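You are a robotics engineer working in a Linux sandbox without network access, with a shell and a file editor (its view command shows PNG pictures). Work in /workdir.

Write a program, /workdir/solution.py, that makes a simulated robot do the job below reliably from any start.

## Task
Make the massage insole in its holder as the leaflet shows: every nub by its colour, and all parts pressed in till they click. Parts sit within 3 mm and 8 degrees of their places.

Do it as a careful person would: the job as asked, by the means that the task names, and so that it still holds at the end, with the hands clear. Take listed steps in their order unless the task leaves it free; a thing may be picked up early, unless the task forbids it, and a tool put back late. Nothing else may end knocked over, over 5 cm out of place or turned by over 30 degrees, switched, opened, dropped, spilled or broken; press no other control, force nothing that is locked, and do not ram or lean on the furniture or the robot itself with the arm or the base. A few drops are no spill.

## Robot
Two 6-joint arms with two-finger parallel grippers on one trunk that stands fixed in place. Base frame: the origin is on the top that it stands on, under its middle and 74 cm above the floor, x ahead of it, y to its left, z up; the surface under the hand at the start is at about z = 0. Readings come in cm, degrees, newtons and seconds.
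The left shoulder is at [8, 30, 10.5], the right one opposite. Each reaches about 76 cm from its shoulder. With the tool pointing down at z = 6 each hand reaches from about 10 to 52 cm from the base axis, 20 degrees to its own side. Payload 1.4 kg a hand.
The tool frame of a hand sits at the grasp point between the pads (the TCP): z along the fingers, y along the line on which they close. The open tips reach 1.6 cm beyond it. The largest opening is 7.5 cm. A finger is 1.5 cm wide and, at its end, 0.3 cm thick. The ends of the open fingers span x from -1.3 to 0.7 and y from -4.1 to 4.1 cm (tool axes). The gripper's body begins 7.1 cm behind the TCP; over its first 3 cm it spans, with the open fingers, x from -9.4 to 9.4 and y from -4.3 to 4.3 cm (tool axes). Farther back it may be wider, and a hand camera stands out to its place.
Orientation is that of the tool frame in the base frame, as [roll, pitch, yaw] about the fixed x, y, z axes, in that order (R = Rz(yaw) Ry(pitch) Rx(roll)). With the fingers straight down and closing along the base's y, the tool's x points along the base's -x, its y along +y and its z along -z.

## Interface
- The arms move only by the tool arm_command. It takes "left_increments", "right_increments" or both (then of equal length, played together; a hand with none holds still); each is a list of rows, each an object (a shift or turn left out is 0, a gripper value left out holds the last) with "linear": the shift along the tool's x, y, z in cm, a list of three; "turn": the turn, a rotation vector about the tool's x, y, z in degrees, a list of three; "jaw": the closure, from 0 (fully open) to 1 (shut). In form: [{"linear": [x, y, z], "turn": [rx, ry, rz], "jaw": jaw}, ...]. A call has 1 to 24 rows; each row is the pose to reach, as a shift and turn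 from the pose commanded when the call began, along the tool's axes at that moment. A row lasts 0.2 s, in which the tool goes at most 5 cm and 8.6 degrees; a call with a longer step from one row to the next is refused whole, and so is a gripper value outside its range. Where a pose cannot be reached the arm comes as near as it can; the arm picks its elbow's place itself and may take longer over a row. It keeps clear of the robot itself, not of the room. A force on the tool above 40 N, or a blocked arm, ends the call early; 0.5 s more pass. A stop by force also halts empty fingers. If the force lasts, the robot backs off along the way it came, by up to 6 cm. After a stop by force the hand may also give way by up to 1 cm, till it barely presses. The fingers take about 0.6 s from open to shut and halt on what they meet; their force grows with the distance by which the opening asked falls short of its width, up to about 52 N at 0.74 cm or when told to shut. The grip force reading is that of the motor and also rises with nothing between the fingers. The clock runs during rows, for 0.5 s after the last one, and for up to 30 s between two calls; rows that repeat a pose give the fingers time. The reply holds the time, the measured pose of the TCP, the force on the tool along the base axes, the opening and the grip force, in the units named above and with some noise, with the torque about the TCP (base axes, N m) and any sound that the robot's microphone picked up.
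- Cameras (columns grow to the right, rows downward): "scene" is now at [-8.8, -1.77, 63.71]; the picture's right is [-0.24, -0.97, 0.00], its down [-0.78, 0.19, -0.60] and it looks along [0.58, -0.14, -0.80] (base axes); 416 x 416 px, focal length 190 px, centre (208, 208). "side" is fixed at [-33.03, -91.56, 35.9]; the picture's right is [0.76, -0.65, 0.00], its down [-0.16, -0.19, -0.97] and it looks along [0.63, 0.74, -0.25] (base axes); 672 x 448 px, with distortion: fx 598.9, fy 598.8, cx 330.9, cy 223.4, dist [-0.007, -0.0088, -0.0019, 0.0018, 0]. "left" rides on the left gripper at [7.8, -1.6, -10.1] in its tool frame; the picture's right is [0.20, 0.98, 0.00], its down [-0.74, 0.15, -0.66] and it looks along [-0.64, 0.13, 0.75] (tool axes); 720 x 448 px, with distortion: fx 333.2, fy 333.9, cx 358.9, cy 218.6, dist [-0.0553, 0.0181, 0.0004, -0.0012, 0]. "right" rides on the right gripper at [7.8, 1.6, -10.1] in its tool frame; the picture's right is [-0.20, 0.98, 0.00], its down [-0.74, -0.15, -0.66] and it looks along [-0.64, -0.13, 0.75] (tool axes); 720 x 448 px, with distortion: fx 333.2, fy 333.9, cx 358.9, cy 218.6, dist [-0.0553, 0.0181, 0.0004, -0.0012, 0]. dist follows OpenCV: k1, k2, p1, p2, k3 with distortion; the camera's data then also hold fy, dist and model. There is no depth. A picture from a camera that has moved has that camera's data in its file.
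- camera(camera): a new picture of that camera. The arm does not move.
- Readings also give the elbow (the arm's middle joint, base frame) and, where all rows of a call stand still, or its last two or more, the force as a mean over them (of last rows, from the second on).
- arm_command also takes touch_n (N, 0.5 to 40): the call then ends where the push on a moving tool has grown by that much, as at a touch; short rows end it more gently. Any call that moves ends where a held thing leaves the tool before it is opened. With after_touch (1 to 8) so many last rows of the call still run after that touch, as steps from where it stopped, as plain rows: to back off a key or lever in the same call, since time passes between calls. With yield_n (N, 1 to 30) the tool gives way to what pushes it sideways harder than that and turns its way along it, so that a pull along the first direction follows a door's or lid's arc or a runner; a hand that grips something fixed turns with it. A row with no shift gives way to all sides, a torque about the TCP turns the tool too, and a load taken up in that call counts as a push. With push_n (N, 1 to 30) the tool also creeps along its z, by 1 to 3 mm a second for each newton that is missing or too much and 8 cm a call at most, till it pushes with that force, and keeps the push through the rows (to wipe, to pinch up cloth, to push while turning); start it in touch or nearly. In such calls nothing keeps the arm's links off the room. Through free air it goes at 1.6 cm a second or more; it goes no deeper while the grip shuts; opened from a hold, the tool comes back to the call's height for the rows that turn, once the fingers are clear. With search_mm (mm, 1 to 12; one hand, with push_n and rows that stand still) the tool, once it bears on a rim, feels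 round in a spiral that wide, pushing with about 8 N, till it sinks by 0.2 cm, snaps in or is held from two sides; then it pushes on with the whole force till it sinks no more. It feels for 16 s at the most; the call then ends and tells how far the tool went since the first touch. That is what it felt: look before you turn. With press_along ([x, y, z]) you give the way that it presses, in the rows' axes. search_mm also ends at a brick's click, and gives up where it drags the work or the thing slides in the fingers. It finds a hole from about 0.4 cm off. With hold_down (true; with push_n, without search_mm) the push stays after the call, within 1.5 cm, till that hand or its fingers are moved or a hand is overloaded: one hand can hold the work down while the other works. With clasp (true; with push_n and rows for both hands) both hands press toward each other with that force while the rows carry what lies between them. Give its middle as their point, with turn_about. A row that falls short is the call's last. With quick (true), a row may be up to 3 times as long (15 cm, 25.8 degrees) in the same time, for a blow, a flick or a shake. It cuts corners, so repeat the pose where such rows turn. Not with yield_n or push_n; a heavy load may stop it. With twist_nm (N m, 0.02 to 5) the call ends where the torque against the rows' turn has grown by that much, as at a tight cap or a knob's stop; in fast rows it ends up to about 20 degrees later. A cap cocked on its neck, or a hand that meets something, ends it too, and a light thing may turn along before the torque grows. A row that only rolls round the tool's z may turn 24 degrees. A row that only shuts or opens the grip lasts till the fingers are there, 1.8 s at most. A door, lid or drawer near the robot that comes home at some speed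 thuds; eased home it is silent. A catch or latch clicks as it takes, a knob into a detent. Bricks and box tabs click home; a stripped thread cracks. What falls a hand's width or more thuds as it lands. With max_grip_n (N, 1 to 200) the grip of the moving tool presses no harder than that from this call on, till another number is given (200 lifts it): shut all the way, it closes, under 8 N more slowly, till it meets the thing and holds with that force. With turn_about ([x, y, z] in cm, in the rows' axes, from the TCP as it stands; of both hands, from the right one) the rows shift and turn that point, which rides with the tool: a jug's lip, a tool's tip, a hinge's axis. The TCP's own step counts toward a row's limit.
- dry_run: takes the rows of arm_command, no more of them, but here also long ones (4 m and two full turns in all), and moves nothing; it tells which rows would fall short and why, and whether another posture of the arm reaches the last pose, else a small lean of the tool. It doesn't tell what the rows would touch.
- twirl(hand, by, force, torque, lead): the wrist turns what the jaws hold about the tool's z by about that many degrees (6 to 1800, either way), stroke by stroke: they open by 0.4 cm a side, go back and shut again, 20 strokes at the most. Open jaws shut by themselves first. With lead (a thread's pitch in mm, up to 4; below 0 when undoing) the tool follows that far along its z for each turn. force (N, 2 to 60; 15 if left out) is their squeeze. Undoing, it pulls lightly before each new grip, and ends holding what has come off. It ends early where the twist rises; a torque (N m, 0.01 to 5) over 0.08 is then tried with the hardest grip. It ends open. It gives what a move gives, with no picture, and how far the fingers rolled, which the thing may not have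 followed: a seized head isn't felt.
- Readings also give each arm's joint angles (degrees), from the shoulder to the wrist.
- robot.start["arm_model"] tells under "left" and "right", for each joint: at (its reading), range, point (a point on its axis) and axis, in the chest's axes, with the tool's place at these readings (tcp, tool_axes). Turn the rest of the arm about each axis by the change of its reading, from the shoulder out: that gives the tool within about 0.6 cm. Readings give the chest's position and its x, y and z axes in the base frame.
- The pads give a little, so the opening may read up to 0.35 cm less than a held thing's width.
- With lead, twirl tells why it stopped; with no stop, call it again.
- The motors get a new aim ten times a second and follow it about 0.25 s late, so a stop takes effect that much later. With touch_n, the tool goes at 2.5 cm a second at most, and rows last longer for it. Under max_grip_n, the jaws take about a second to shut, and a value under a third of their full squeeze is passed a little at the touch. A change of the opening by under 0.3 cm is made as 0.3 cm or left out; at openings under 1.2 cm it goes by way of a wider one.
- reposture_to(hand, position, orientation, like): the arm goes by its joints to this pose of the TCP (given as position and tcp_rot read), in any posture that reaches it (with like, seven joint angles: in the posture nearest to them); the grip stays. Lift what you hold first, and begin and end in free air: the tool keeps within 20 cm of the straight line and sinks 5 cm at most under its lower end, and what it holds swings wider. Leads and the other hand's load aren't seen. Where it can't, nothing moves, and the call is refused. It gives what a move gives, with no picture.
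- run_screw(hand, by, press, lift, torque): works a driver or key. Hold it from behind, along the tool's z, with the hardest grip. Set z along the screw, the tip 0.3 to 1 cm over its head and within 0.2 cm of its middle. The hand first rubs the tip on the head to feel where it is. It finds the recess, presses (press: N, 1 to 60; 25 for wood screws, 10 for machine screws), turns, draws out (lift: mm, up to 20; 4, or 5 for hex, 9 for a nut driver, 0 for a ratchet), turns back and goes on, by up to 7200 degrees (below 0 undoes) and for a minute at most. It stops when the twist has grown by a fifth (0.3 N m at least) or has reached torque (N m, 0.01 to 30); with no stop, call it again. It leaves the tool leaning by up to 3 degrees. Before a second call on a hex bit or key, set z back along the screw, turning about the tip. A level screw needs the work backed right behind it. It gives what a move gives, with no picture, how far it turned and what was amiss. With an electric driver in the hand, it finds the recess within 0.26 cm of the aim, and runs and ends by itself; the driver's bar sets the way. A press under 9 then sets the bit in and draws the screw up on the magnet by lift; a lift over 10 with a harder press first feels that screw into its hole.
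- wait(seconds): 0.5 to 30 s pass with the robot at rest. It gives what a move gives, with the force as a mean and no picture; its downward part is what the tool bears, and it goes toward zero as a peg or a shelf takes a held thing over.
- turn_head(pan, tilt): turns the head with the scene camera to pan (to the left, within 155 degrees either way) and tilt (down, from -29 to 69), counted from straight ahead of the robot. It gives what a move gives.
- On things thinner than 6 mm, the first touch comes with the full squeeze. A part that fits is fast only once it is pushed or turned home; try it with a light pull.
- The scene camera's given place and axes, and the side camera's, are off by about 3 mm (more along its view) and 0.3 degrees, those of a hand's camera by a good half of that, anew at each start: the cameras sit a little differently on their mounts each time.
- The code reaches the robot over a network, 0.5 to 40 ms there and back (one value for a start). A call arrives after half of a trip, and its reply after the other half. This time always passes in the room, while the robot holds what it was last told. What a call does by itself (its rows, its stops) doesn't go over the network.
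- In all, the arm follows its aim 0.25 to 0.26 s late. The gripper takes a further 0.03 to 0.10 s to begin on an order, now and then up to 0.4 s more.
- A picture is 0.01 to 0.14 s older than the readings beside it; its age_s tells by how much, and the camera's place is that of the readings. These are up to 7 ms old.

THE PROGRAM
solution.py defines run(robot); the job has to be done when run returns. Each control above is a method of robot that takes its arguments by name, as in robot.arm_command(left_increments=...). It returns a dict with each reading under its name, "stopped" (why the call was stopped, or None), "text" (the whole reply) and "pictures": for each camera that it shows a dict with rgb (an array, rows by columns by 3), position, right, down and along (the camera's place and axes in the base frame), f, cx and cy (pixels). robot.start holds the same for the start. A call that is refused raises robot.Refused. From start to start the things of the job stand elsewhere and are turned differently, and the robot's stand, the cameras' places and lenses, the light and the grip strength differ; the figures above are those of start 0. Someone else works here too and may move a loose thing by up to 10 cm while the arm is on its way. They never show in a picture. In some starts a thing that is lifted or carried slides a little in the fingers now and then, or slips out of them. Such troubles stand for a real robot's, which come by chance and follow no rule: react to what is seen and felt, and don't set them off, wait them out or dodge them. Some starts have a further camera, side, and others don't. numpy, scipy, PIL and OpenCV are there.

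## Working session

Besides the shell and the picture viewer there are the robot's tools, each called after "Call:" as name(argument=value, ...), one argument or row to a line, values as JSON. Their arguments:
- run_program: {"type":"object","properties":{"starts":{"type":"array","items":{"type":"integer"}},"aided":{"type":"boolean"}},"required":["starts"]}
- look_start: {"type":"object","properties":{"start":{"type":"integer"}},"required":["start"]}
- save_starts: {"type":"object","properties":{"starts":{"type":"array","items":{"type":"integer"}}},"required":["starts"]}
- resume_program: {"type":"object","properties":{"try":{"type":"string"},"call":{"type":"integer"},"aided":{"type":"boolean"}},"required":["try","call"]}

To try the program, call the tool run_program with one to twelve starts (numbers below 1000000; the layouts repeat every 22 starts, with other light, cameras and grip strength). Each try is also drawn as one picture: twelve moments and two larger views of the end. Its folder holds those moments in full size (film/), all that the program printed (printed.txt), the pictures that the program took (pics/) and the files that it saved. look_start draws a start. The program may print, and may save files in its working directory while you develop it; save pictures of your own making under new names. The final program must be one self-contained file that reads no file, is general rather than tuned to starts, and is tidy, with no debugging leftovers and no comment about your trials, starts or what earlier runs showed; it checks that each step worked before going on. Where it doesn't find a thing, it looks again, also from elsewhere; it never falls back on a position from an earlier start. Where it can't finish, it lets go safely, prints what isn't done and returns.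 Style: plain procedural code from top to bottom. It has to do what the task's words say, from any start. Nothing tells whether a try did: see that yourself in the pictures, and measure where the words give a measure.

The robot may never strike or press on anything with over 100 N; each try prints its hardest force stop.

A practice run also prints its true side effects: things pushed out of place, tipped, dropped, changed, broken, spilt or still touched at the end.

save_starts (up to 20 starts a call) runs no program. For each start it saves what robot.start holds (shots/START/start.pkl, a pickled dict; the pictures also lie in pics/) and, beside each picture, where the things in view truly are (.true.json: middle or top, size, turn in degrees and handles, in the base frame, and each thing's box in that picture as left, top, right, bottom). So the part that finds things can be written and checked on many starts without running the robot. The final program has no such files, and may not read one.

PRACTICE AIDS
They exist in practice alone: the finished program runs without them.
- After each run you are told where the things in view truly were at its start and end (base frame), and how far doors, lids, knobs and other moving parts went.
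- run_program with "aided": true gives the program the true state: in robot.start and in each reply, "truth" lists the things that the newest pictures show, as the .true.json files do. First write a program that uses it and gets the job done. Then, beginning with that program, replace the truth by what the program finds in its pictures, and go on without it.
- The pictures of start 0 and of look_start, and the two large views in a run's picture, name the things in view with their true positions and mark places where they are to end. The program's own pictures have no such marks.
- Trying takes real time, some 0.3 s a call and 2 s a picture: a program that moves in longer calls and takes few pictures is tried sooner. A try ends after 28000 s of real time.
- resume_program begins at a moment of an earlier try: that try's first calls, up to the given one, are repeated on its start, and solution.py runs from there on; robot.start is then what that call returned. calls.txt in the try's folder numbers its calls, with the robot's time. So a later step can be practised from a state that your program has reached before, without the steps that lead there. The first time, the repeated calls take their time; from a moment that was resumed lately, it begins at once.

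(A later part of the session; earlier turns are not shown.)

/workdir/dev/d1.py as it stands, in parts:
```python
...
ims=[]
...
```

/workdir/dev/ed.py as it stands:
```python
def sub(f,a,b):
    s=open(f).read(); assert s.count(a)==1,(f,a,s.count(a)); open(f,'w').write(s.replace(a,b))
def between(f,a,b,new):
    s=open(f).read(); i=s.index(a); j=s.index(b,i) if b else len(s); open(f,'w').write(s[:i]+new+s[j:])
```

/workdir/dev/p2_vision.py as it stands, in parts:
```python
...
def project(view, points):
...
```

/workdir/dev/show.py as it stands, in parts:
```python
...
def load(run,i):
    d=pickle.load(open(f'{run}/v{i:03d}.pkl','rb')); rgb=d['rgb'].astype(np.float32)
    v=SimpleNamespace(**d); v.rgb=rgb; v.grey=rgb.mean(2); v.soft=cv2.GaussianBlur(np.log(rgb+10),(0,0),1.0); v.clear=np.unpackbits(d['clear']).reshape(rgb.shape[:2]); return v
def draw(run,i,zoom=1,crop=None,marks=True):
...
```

View /workdir/tmp/a.png

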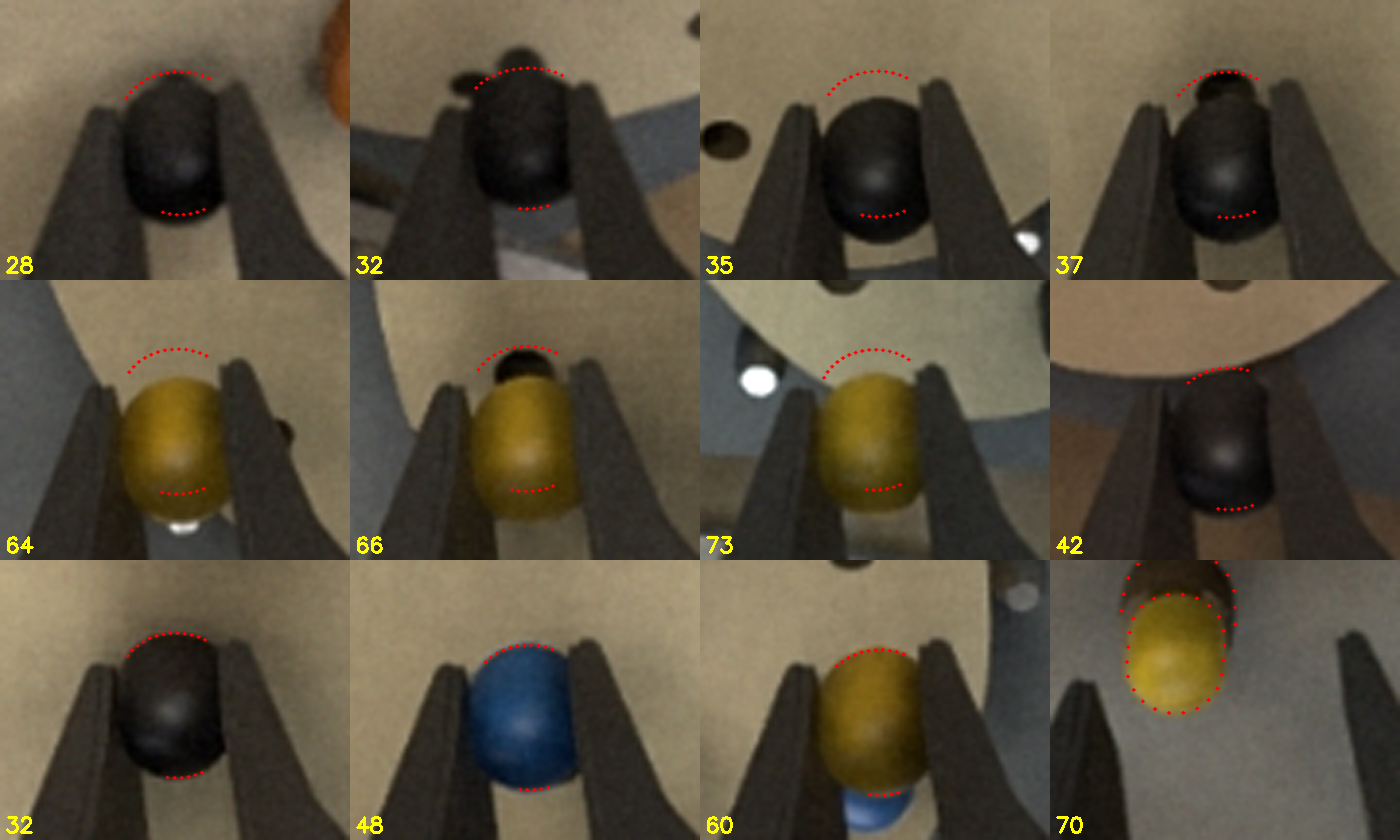

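```bash
cd /workdir/dev; python3 - <<'E'
from ed import *
between('d1.py',"        i=r['views']","    pickle.dump(R","""        i=r['views'][1][0]; v=load(run,i); c=np.clip(project(v,np.array(t['centre'])).astype(int),(50,40),(670,408)); ims.append(draw(run,i,2,(c[0]-50,c[1]-40,c[0]+50,c[1]+40),False))
""")
E
python3 d1.py
```

```text
start0 heel cushion hover [ 21.59 -20.01   6.9 ] -> [21.7, -19.7, 3.6] tilt 20 yaw -88.0 [4.0, 4.0, 1.6] [2.1, 5.1] d 0.3
start0 arch support transit [37.65  1.4   7.96] -> [38.3, 0.5, 1.9] tilt 0 yaw -92.0 [2.6, 4.7, 1.9] [0.9, 2.8] d 1.1
start0 black nub transit [ 24.84 -39.51   7.98] -> [24.3, -40.3, 1.9] tilt 0 yaw -71.0 [1.2, 1.2, 1.9] [0.9, 2.8] d 1.0
start0 black nub low [ 33.09 -18.91   5.88] -> [32.7, -20.6, 3.4] tilt 90 yaw -50.0 [1.2, 1.2, 1.9] [2.7, 4.2] d 1.7
start0 blue nub hover [ 35.85 -18.78   6.8 ] -> [36.4, -19.7, 3.2] tilt 0 yaw -41.0 [1.2, 1.2, 1.9] [2.2, 4.1] d 1.1
start0 yellow nub hover [ 35.27 -16.16   6.64] -> [36.1, -17.2, 3.8] tilt 0 yaw 19.0 [1.2, 1.2, 1.9] [2.8, 4.7] d 1.3
start0 black nub low [ 38.44 -18.4    6.02] -> [40.3, -18.8, 3.4] tilt 90 yaw -61.0 [1.2, 1.2, 1.9] [2.6, 4.3] d 1.9
start0 blue nub transit [ 37.18 -35.48   7.95] -> [37.4, -37.1, 1.9] tilt 0 yaw -73.0 [1.2, 1.2, 1.9] [0.9, 2.8] d 1.6
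start0 yellow nub low [ 38.5  -21.48   5.8 ] -> [38.5, -21.5, 3.4] tilt 90 yaw -145.0 [1.2, 1.2, 1.9] [2.7, 4.1] d 0.0
start3 heel cushion transit [29.85 23.35  7.99] -> [29.6, 22.3, 1.7] tilt 2 yaw -86.0 [4.0, 4.0, 1.6] [0.8, 2.7] d 1.1
start3 arch support hover [27.81  4.79  6.54] -> [27.8, 4.6, 3.8] tilt 0 yaw -90.0 [2.6, 4.7, 1.9] [2.8, 4.7] d 0.2
start3 black nub hover [26.07  5.81  7.04] -> [24.3, 5.6, 3.2] tilt 0 yaw -14.0 [1.2, 1.2, 1.9] [2.2, 4.1] d 1.8
start3 black nub transit [ 36.28 -17.41   7.94] -> [38.6, -11.3, 1.5] tilt 90 yaw -33.0 [1.2, 1.2, 1.9] [0.7, 2.4] d 6.5
start3 blue nub transit [38.16 -4.42  7.99] -> [35.0, -2.8, 0.6] tilt 90 yaw -42.0 [1.2, 1.2, 1.9] [-0.2, 1.5] d 3.6
start3 yellow nub hover [36.58  7.12  6.87] -> [34.9, 7.0, 3.8] tilt 0 yaw -163.0 [1.2, 1.2, 1.9] [2.8, 4.7] d 1.7
start3 black nub low [39.74  5.39  5.61] -> [38.0, 5.5, 3.8] tilt 0 yaw -92.0 [1.2, 1.2, 1.9] [2.8, 4.7] d 1.7
start3 blue nub transit [41.83 -4.21  7.98] -> [40.8, -3.1, 0.6] tilt 90 yaw 1.0 [1.2, 1.2, 1.9] [-0.2, 1.5] d 1.5
start3 yellow nub transit [ 32.7  -15.69   7.99] -> [30.8, -17.1, 1.8] tilt 152 yaw 36.0 [1.2, 1.2, 1.9] [0.6, 3.1] d 2.4
start7 heel cushion low [ 23.78 -18.08   5.77] -> [22.9, -18.6, 3.6] tilt 0 yaw -92.0 [4.0, 4.0, 1.6] [2.8, 4.5] d 1.0
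start7 arch support low [ 31.7  -18.56   6.21] -> [30.6, -19.3, 3.8] tilt 0 yaw -89.0 [2.6, 4.7, 1.9] [2.8, 4.7] d 1.3
start7 black nub hover [ 28.16 -19.09   6.68] -> [26.4, -19.2, 3.2] tilt 0 yaw 3.0 [1.2, 1.2, 1.9] [2.2, 4.1] d 1.8
start7 black nub hover [ 36.29 -19.83   6.85] -> [35.0, -18.8, 3.4] tilt 90 yaw -16.0 [1.2, 1.2, 1.9] [2.6, 4.2] d 1.6
start7 blue nub hover [ 39.14 -19.12   6.85] -> [38.1, -20.4, 3.4] tilt 90 yaw 27.0 [1.2, 1.2, 1.9] [2.6, 4.3] d 1.6
start7 yellow nub transit [ 36.81 -27.46   8.  ] -> [39.0, -28.5, 0.6] tilt 90 yaw -66.0 [1.2, 1.2, 1.9] [-0.2, 1.4] d 2.4
start7 black nub hover [ 42.   -19.06   6.89] -> [41.6, -18.9, 3.4] tilt 90 yaw -89.0 [1.2, 1.2, 1.9] [2.8, 4.1] d 0.4
start7 blue nub transit [ 42.62 -24.88   7.95] -> [48.2, -33.5, 0.6] tilt 90 yaw 161.0 [1.2, 1.2, 1.9] [-0.1, 1.3] d 10.3
start7 yellow nub hover [ 41.93 -22.27   6.81] -> [40.0, -21.2, 3.4] tilt 90 yaw 19.0 [1.2, 1.2, 1.9] [2.6, 4.3] d 2.2
start9 heel cushion hover [22.87  7.74  6.76] -> [22.0, 7.9, 3.5] tilt 18 yaw -96.0 [4.0, 4.0, 1.6] [2.1, 5.0] d 0.9
start9 arch support transit [38.44 24.6   7.83] -> [37.8, 25.2, 1.9] tilt 2 yaw -88.0 [2.6, 4.7, 1.9] [0.9, 2.9] d 0.9
start9 black nub hover [24.99  7.9   7.28] -> [25.5, 7.7, 3.2] tilt 0 yaw -42.0 [1.2, 1.2, 1.9] [2.2, 4.1] d 0.5
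start9 black nub transit [33.13  4.23  7.99] -> [34.1, 4.1, 3.8] tilt 0 yaw -76.0 [1.2, 1.2, 1.9] [2.8, 4.7] d 1.0
start9 blue nub hover [36.21  7.07  7.17] -> [36.0, 7.6, 3.4] tilt 90 yaw -128.0 [1.2, 1.2, 1.9] [2.7, 4.2] d 0.6
start9 yellow nub transit [ 26.06 -13.43   8.01] -> [28.0, -17.0, 1.5] tilt 90 yaw 19.0 [1.2, 1.2, 1.9] [0.8, 2.2] d 4.1
start9 black nub hover [39.36  7.12  7.14] -> [40.2, 7.0, 3.8] tilt 0 yaw -15.0 [1.2, 1.2, 1.9] [2.8, 4.7] d 0.8
start9 blue nub hover [38.76  9.92  7.16] -> [39.0, 11.1, 3.4] tilt 90 yaw 26.0 [1.2, 1.2, 1.9] [2.8, 4.1] d 1.2
start9 yellow nub hover [38.64  3.96  7.21] -> [39.2, 5.2, 3.4] tilt 90 yaw 9.0 [1.2, 1.2, 1.9] [2.7, 4.1] d 1.4
```

View /workdir/tmp/a.png

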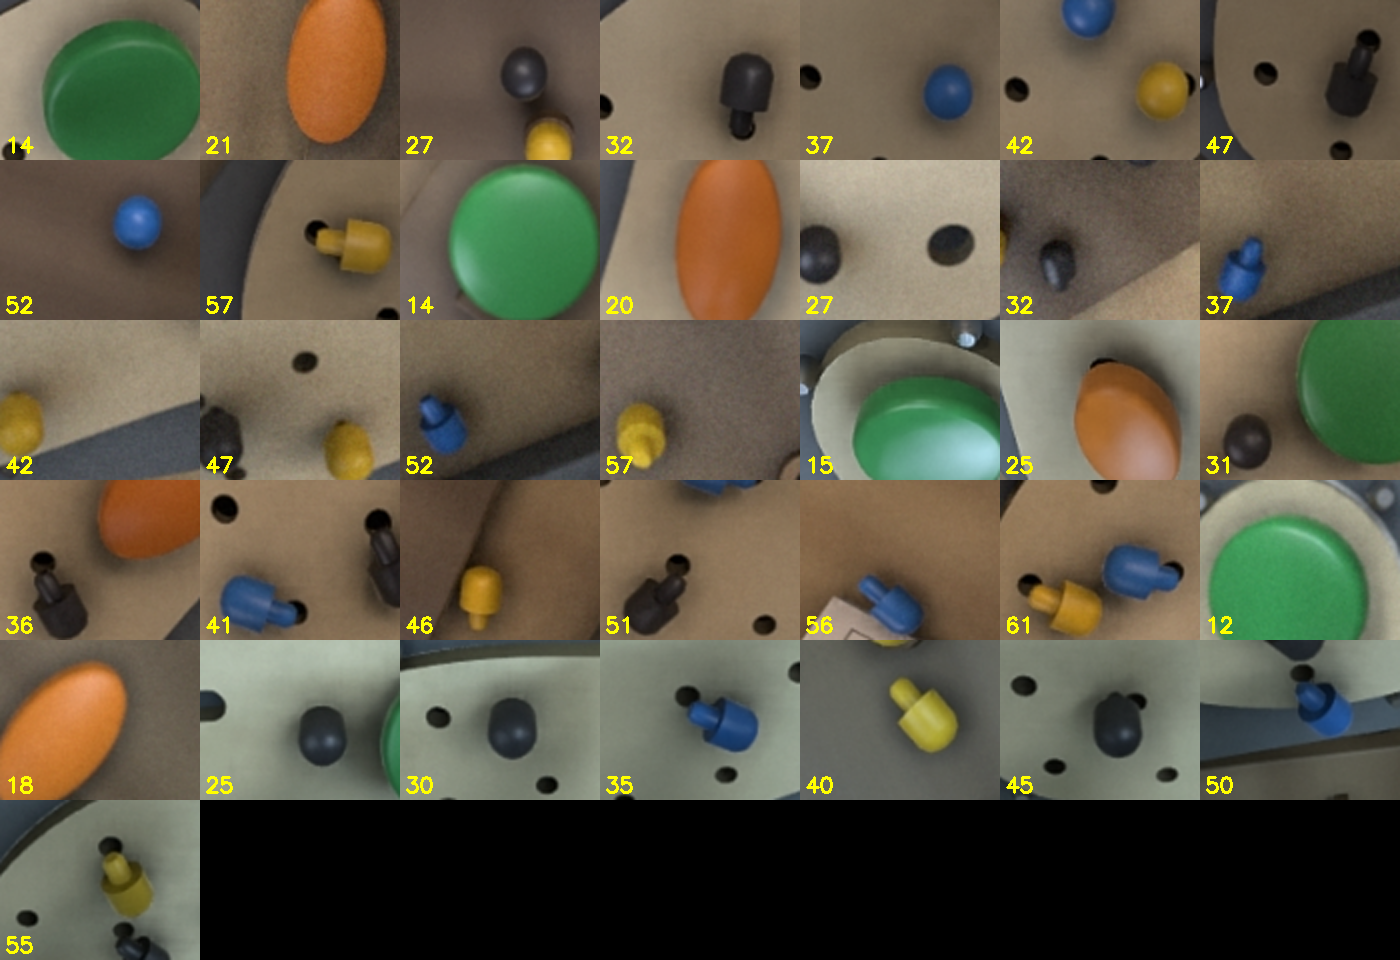

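```bash
cd /workdir/runs; for s in 20 21 17 26; do echo == $s; awk '/INSTALL heel/{f=1} /INSTALL arch/{f=0} f' 018_start$s/log.txt | grep -E "^plan|^held|^miss|pressed|LOOK|fit.*green" | sed 's/sd .*//' | cut -c1-150 | awk '/LOOK/{printf "%s ", $2; next} {print}' | grep -v "^[0-9]*   fit.*at \[ *[0-9]\.\|^[0-9]*   fit.*at \[ *-" ; done
```

```text
== 20
plan heel cushion left score 11.5 tilt 18 turns -90 -90
16 17   fit 17 green n 55 share 0.92 at [25.32 19.83  1.37] yaw 0.4 slant 0.1 moved [ 0.32 -0.37 -0.43  0.06  0.13  0.37] 
plan heel cushion left score 11.4 tilt 21 turns -90 -90
18   fit 18 green n 60 share 1.00 at [25.77 19.63  1.56] yaw 0.5 slant 0.5 moved [ 0.45 -0.21  0.19 -0.43  0.16  0.11] 
19   fit 19 green n 60 share 1.00 at [25.75 19.6   1.47] yaw 0.5 slant 0.8 moved [-0.02 -0.03 -0.08 -0.41 -0.06  0.06] 
held [ 0.37 -0.02  1.96] wanted [0.42 0.   1.92]
miss heel cushion 0 [-0.1  -0.41 -1.65  2.17  0.99  0.44] in tool [ 0.25 -0.09  1.68] held [0.31 0.07 1.92]
miss heel cushion 1 [ 0.15 -0.14  0.01  1.14  0.79  1.21] in tool [-0.12  0.17  0.03] held [0.32 0.02 1.89]
miss heel cushion 2 [ 0.12 -0.12  0.02  0.93  0.84  0.18] in tool [-0.11  0.13  0.02] held [0.33 0.03 1.89]
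miss heel cushion 3 [0.1  0.15 0.02 1.71 0.94 0.16] in tool [ 0.14  0.09 -0.08] held [0.33 0.03 1.88]
miss heel cushion 4 [-0.12 -0.08  0.05  1.25  1.75  0.36] in tool [-0.1  -0.12 -0.01] held [0.33 0.02 1.89]
miss heel cushion 5 [ 0.    0.    0.59  0.8   0.92 -0.33] in tool [-0.21  0.   -0.55] held [0.31 0.03 1.9 ]
pressed heel cushion True
== 21
plan heel cushion left score 11.6 tilt 21 turns -90 -90
15 16   fit 16 green n 54 share 0.90 at [24.21 21.19  1.67] yaw 0.5 slant 0.1 moved [ 0.21 -0.41 -0.13 -0.07 -0.07  0.48] 
plan heel cushion left score 11.6 tilt 21 turns -90 -90
17   fit 17 green n 60 share 1.00 at [24.24 20.83  1.59] yaw 0.4 slant 0.5 moved [ 0.03 -0.36 -0.08  0.41  0.48 -0.13] 
18   fit 18 green n 60 share 1.00 at [24.27 20.75  1.57] yaw 0.4 slant 0.7 moved [ 0.03 -0.08 -0.01  0.02  0.22  0.03] 
held [0.32 0.14 1.86] wanted [0.42 0.   1.92]
miss heel cushion 0 [-0.29  0.22 -1.36  2.31 -0.82 -1.93] in tool [ 0.77 -0.29  1.14] held [0.21 0.02 1.9 ]
miss heel cushion 1 [ 0.17 -0.14  0.04  0.62 -1.81  0.51] in tool [-0.15  0.16  0.02] held [0.29 0.01 1.81]
miss heel cushion 2 [-0.01 -0.17  0.03  0.53 -1.26  0.24] in tool [-0.17 -0.02  0.03] held [0.29 0.01 1.81]
miss heel cushion 3 [-0.02 -0.12  0.05  0.5  -1.38 -0.24] in tool [-0.13 -0.03 -0.01] held [0.28 0.01 1.81]
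miss heel cushion 4 [-0.01 -0.12  0.05  0.49 -1.19  0.1 ] in tool [-0.13 -0.02 -0.01] held [0.28 0.02 1.81]
miss heel cushion 5 [ 0.13 -0.25  0.04  0.44 -1.47  0.24] in tool [-0.25  0.11  0.06] held [0.28 0.02 1.82]
miss heel cushion 0 [-0.04 -0.12 -0.11  0.76  0.22 -0.32] in tool [-0.06 -0.05  0.14] held [0.28 0.02 1.81]
miss heel cushion 1 [ 0.17 -0.32  0.03  0.24 -0.11  0.3 ] in tool [-0.32  0.14  0.09] held [0.28 0.02 1.81]
miss heel cushion 2 [0.01 0.01 0.61 0.41 0.03 0.07] in tool [-0.22  0.03 -0.56] held [0.28 0.01 1.81]
pressed heel cushion True
== 17
plan heel cushion left score 11.5 tilt 21 turns -90 -90
16 17   fit 17 green n 57 share 0.95 at [23.94 19.78  1.6 ] yaw 0.1 slant 0.1 moved [-0.06 -0.22 -0.2  -0.01 -0.08  0.09] 
plan heel cushion left score 11.4 tilt 21 turns -90 -90
18   fit 18 green n 60 share 1.00 at [24.01 19.64  1.68] yaw 0.2 slant 0.3 moved [ 0.08 -0.14  0.08  0.02  0.41  0.09] 
19   fit 19 green n 60 share 1.00 at [23.94 19.51  1.64] yaw -0.0 slant 0.5 moved [-0.07 -0.13 -0.05 -0.23  0.13 -0.2 ] 
held [0.28 0.08 1.85] wanted [0.42 0.   1.92]
miss heel cushion 0 [-0.    0.23 -1.67  2.34 -0.37 -0.87] in tool [ 0.86 -0.04  1.45] held [0.08 0.04 1.76]
miss heel cushion 1 [ 0.01 -0.18  0.03  0.37 -0.58  0.35] in tool [-0.18  0.03  0.04] held [0.18 0.03 1.62]
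miss heel cushion 2 [ 0.01 -0.01  0.54  0.27 -0.94 -0.16] in tool [-0.21  0.01 -0.5 ] held [0.17 0.03 1.63]
pressed heel cushion False
23 
== 26
plan heel cushion left score 13.8 tilt 0 turns -30 -30
13 14   fit 14 green n 7 share 0.12 at [34.53 24.59  1.8 ] yaw 0.0 slant 0.0 moved [-0.    0.66 -0.   -0.    0.    0.02] 
  fit 14 green n 60 share 1.00 at [25.63 40.95  1.87] yaw 0.2 slant 0.2 moved [ 0.1   0.42  0.07  0.07 -0.14  0.15] 
plan heel cushion left score 13.6 tilt 0 turns -15 -15
15   fit 15 green n 60 share 1.00 at [25.3  40.77  1.87] yaw 0.2 slant 0.4 moved [-0.33 -0.18 -0.01 -0.11 -0.29  0.04] 
16   fit 16 green n 59 share 0.98 at [25.4  40.68  1.81] yaw -0.1 slant 0.6 moved [ 0.11 -0.09 -0.06 -0.07 -0.2  -0.26] 
held [-0.1   0.09  1.81] wanted [0.1  0.   1.82]
miss heel cushion 0 [-0.44  0.22 -1.61  4.16  3.76 -0.16] in tool [0.57 0.25 1.57] held [-0.2   0.05  1.76]
miss heel cushion 1 [ 0.09 -0.07  0.11  1.28  0.92 -0.1 ] in tool [-0.1  -0.06 -0.11] held [-0.12  0.02  1.65]
miss heel cushion 2 [-0.07  0.01  0.64  0.88  0.96 -0.  ] in tool [ 0.07 -0.01 -0.64] held [-0.12  0.02  1.65]
pressed heel cushion False
20 
```

```bash
cd /workdir/dev; ls; cat build.sh; wc -l p*.py tail.py; cat p0_head.py p1_geom.py
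```

```text
a3.py
a4.py
a5.py
aik.py
build.sh
c1.py
cam.py
core.py
d1.py
ed.py
ex1.py
ex2.py
ex3.py
ex4.py
ex5.py
ex6.py
ex7.py
ex8.py
ex9.py
f1.py
f2.py
f3.py
f4.py
fit0.py
fits.pkl
footba.pkl
footmean.npy
footmodel.npz
h1.py
k2.py
k3.py
k4.py
kin.py
l1.py
l2.py
lf.py
lf2.py
lib0.py
m1.py
m2.py
m3.py
m4.py
m5.py
m6.py
model2.pkl
models.pkl
mont.py
n1.py
n2.py
o1.py
obs.pkl
old
p0_head.py
p1_geom.py
p2_vision.py
p3_arm.py
p4_things.py
p5_steps.py
plot.py
q1.py
q2.py
q3.py
q4.py
q5.py
r1.py
r2.py
s1.py
s2.py
seated.pkl
show.py
sum.py
t1.py
tail.py
#!/bin/bash
# build.sh [extra files...]: the parts, then the extra files
cd /workdir/dev; cat p[0-9]_*.py "$@" > ../solution.py; python3 -m py_compile ../solution.py && wc -l ../solution.py
   65 p0_head.py
   82 p1_geom.py
  269 p2_vision.py
  262 p3_arm.py
   86 p4_things.py
  280 p5_steps.py
   12 plot.py
   42 tail.py
 1098 total
"""Assemble the massage insole in its holder, in the order of the leaflet.

Lengths are in cm and angles in degrees. A pose is a 4 x 4 matrix in the base frame.
"""
import re
from contextlib import suppress
from copy import copy
from types import SimpleNamespace

import cv2
import numpy as np
from scipy.interpolate import CubicSpline
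from scipy.ndimage import gaussian_filter1d
from scipy.spatial.transform import Rotation

# The footbed, in its own frame: x toward the toes, z = 0 on its upper face.
OUTLINE = [(12.65, 0.53), (12.15, 2.09), (10.99, 3.26), (9.25, 4.07), (7.41, 4.56), (5.45, 4.59), (3.25, 4.21),
           (0.98, 3.74), (-1.05, 3.46), (-2.94, 3.47), (-5.05, 3.8), (-7.33, 4.2), (-9.6, 4.18), (-11.53, 3.23),
           (-12.64, 1.35), (-12.13, -0.54), (-10.6, -1.8), (-8.5, -2.31), (-6.11, -2.5), (-4.02, -2.82),
           (-2.01, -3.32), (0.49, -3.99), (2.61, -4.43), (4.2, -4.61), (5.96, -4.59), (8.37, -4.08),
           (10.7, -2.87), (12.28, -1.23)]
HEEL_HOLE, ARCH_SLOT = (-9.88, 1.02), (-2.46, 0.13)
NUB_HOLES = [(-6.38, 0.78), (1.84, -0.19), (7.86, 0.11), (10.68, 1.77), (4.85, -0.16), (7.57, 3.11), (4.14, -3.11),
             (4.36, 2.81), (7.35, -2.92), (10.46, -1.25)]
FOOTBED_THICKNESS = 0.8
HOLDER_RIM = [(-14.2, -5.6, 0), (13.95, -5.6, 0), (13.95, 7.2, 0), (-14.2, 7.2, 0)]
WAIST, WAIST_YAW = (-4.6, 0.5), -10.4

# The nub board, and profiles of (radius, height) with 0 where a part rests.
SOCKETS = [(x, y) for y in (-6, 0, 6) for x in (-6, 0, 6)] + [(12, 6)]
BOARD_RIM = [(-11.4, -13.77, -0.8), (17.22, -13.77, -0.8), (17.22, 10.87, -0.8), (-11.4, 10.87, -0.8)]
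SOCKET = [(0.75, -0.9), (0.75, 0.0)]
NUB = [(0.607, 0.0), (0.607, 0.6), (0.59, 0.83), (0.54, 0.97), (0.45, 1.08), (0.32, 1.15), (0.14, 1.2)]
HEEL = [(1.99, 0.0), (1.99, 0.45), (1.97, 0.64), (1.92, 0.75), (1.84, 0.82), (1.72, 0.87), (1.56, 0.9)]
ARCH = [(1.27, 0.0), (1.27, 0.66), (1.21, 0.83), (1.07, 0.97), (0.84, 1.07), (0.53, 1.15), (0.0, 1.21)]
ARCH_STRETCH, STEM = 1.82, 0.7

# Colours as log(red / blue), log(green / blue), and the mix of red, green and blue in which each shade stands out.
COLOURS = {'black': (0.0, 0.0), 'blue': (-1.0, -0.45), 'yellow': (1.3, 1.1)}
SHADES = {'bright': (0.33, 0.33, 0.33), 'black': (-0.33, -0.33, -0.33), 'blue': (-0.7, 0.0, 0.7),
          'yellow': (0.3, 0.5, -0.8), 'orange': (0.9, -0.9, 0.0), 'green': (-0.9, 0.9, 0.0)}

# Heights above the table.
HOLDER_TOP, RAIL_TOP, SOCKET_TOP, BOARD_TOP = 2.0, 1.7, 1.8, 1.0

# How far ahead the work may lie.
TABLE_DEPTH = 54

# The arms.
SIDES = {'left': 1, 'right': -1}
UPPER_ARM, FOREARM, WRIST, ELBOW_STRAIGHT = 26.4, 25.22, 7.48, 13.76
TCP_FROM_WRIST = np.array([4.4, 0.0, 16.5])
JOINT_LOW = np.array([-140, -85, 15, -87, 5, -115])
JOINT_HIGH = np.array([140, 115, 170, 87, 175, 115])

LAG = np.array([0.28, 0.45, 0.62, 0.48, 0.45, 0.38])
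STIFFNESS = np.array([1.4, 1.4, 1.4, 0.175, 0.175, 0.175])

# The left hand's camera (its right, down and along as columns) and the open fingers' outline, in the tool frame.
CAMERA_PLACE = (7.77, -1.62, -10.1)
CAMERA_AXES = [[0.203, -0.7383, -0.6432], [0.9792, 0.1531, 0.1333], [0.0, -0.6569, 0.754]]
FINGER = [(0.31, 6.41, -4.55), (0.78, 4.42, -1.4), (0.73, 3.96, 1.39), (0.53, 3.76, 1.55), (-0.55, 3.7, 1.38),
          (-4.42, 3.83, -3.44)]
FINGER_ROOT = [(1.4, 6.0, -6.8), (1.6, 3.75, -6.0), (-4.6, 3.75, -6.0)]
FINGER_CORNER = (0.62, 0.0, 1.58)

# ---------------------------------------------------------------- poses and kinematics

def pose(place=(0, 0, 0), turn=(0, 0, 0)):
    result = np.eye(4)
    result[:3, :3] = cv2.Rodrigues(np.radians(np.asarray(turn, float)))[0]
    result[:3, 3] = place
    return result


def flat(x, y, z, yaw):
    return pose((x, y, z), (0, 0, yaw))


def apply(frame, points):
    return np.asarray(points, float) @ frame[:3, :3].T + frame[:3, 3]


def nudged(frame, change):
    """The frame shifted by change[:3] and turned about its own origin by change[3:], in base axes."""
    result = pose(frame[:3, 3] + change[:3], change[3:])
    result[:3, :3] = result[:3, :3] @ frame[:3, :3]
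    return result


def raised(frame, height):
    return pose((0, 0, height)) @ frame


def difference(goal, start):
    """The change that nudges start onto goal."""
    turn = Rotation.from_matrix(goal[:3, :3] @ start[:3, :3].T).as_rotvec(degrees=True)
    return np.r_[goal[:3, 3] - start[:3, 3], turn]


def yaw_of(frame):
    return np.degrees(np.arctan2(frame[1, 0], frame[0, 0]))


def slant_of(frame):
    return np.degrees(np.arccos(np.clip(frame[2, 2], -1, 1)))


def levelled(frame):
    return flat(*frame[:3, 3], yaw_of(frame))


def hand_pose(point, yaw, tilt, tool_point=(0, 0, 0)):
    """Fingers down, then tilted forward; the given point of the tool lies at point."""
    return flat(*point, yaw) @ pose(turn=(0, 180 - tilt, 0)) @ pose(-np.asarray(tool_point, float))


def forward(side, joints):
    links = [((6, 30 * side, 10.5), (0, 0, -side), 0), ((2, 0, 0), (0, 1, 0), 0),
             ((0, 0, UPPER_ARM), (0, 1, 0), -ELBOW_STRAIGHT), ((0, 0, FOREARM), (0, 1, 0), ELBOW_STRAIGHT),
             ((0, 0, WRIST), (-side, 0, 0), -90), ((0, 0, 0), (0, 0, -side), 0)]
    frame = np.eye(4)
    for (place, axis, zero), angle in zip(links, joints):
        frame = frame @ pose(place, np.multiply(axis, angle + zero))
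    return frame @ pose(TCP_FROM_WRIST)


def inverse(side, tool):
    """Joint angles for a tool pose, elbow up. Out of reach, the elbow comes out straight."""
    wrist = apply(tool, -TCP_FROM_WRIST) - (6, 30 * side, 10.5)
    swing = np.arctan2(wrist[1], wrist[0])
    outward, sideways = np.array([np.cos(swing), np.sin(swing), 0]), np.array([-np.sin(swing), np.cos(swing), 0])
    tool_x, tool_z = tool[:3, 0], tool[:3, 2]
    pitch = np.arctan2(tool_z @ outward, -tool_z[2])
    out, up = wrist @ outward - 2 - WRIST * np.sin(pitch), wrist[2] + WRIST * np.cos(pitch)
    bend = np.arccos(np.clip((out ** 2 + up ** 2 - UPPER_ARM ** 2 - FOREARM ** 2) / (2 * UPPER_ARM * FOREARM), -1, 1))
    lean = np.arctan2(out, up) - np.arctan2(FOREARM * np.sin(bend), UPPER_ARM + FOREARM * np.cos(bend))
    ahead = outward * np.cos(pitch) + (0, 0, np.sin(pitch))
    roll = np.arctan2(np.cross(ahead, tool_x) @ tool_z, -ahead @ tool_x)
    angles = [-side * swing, lean, bend, np.pi - pitch - lean - bend, side * np.arcsin(tool_z @ sideways), side * roll]
    return np.degrees(angles) + (0, 0, ELBOW_STRAIGHT, -ELBOW_STRAIGHT, 90, 0)


def jacobian(side, joints, point=(0, 0, 0)):
    """How a point of the tool shifts and turns for each degree of each joint."""
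    frames = [forward(side, joints + 0.01 * unit) @ pose(point) for unit in np.vstack([np.zeros(6), np.eye(6)])]
    return np.array([difference(frame, frames[0]) / 0.01 for frame in frames[1:]]).T
```

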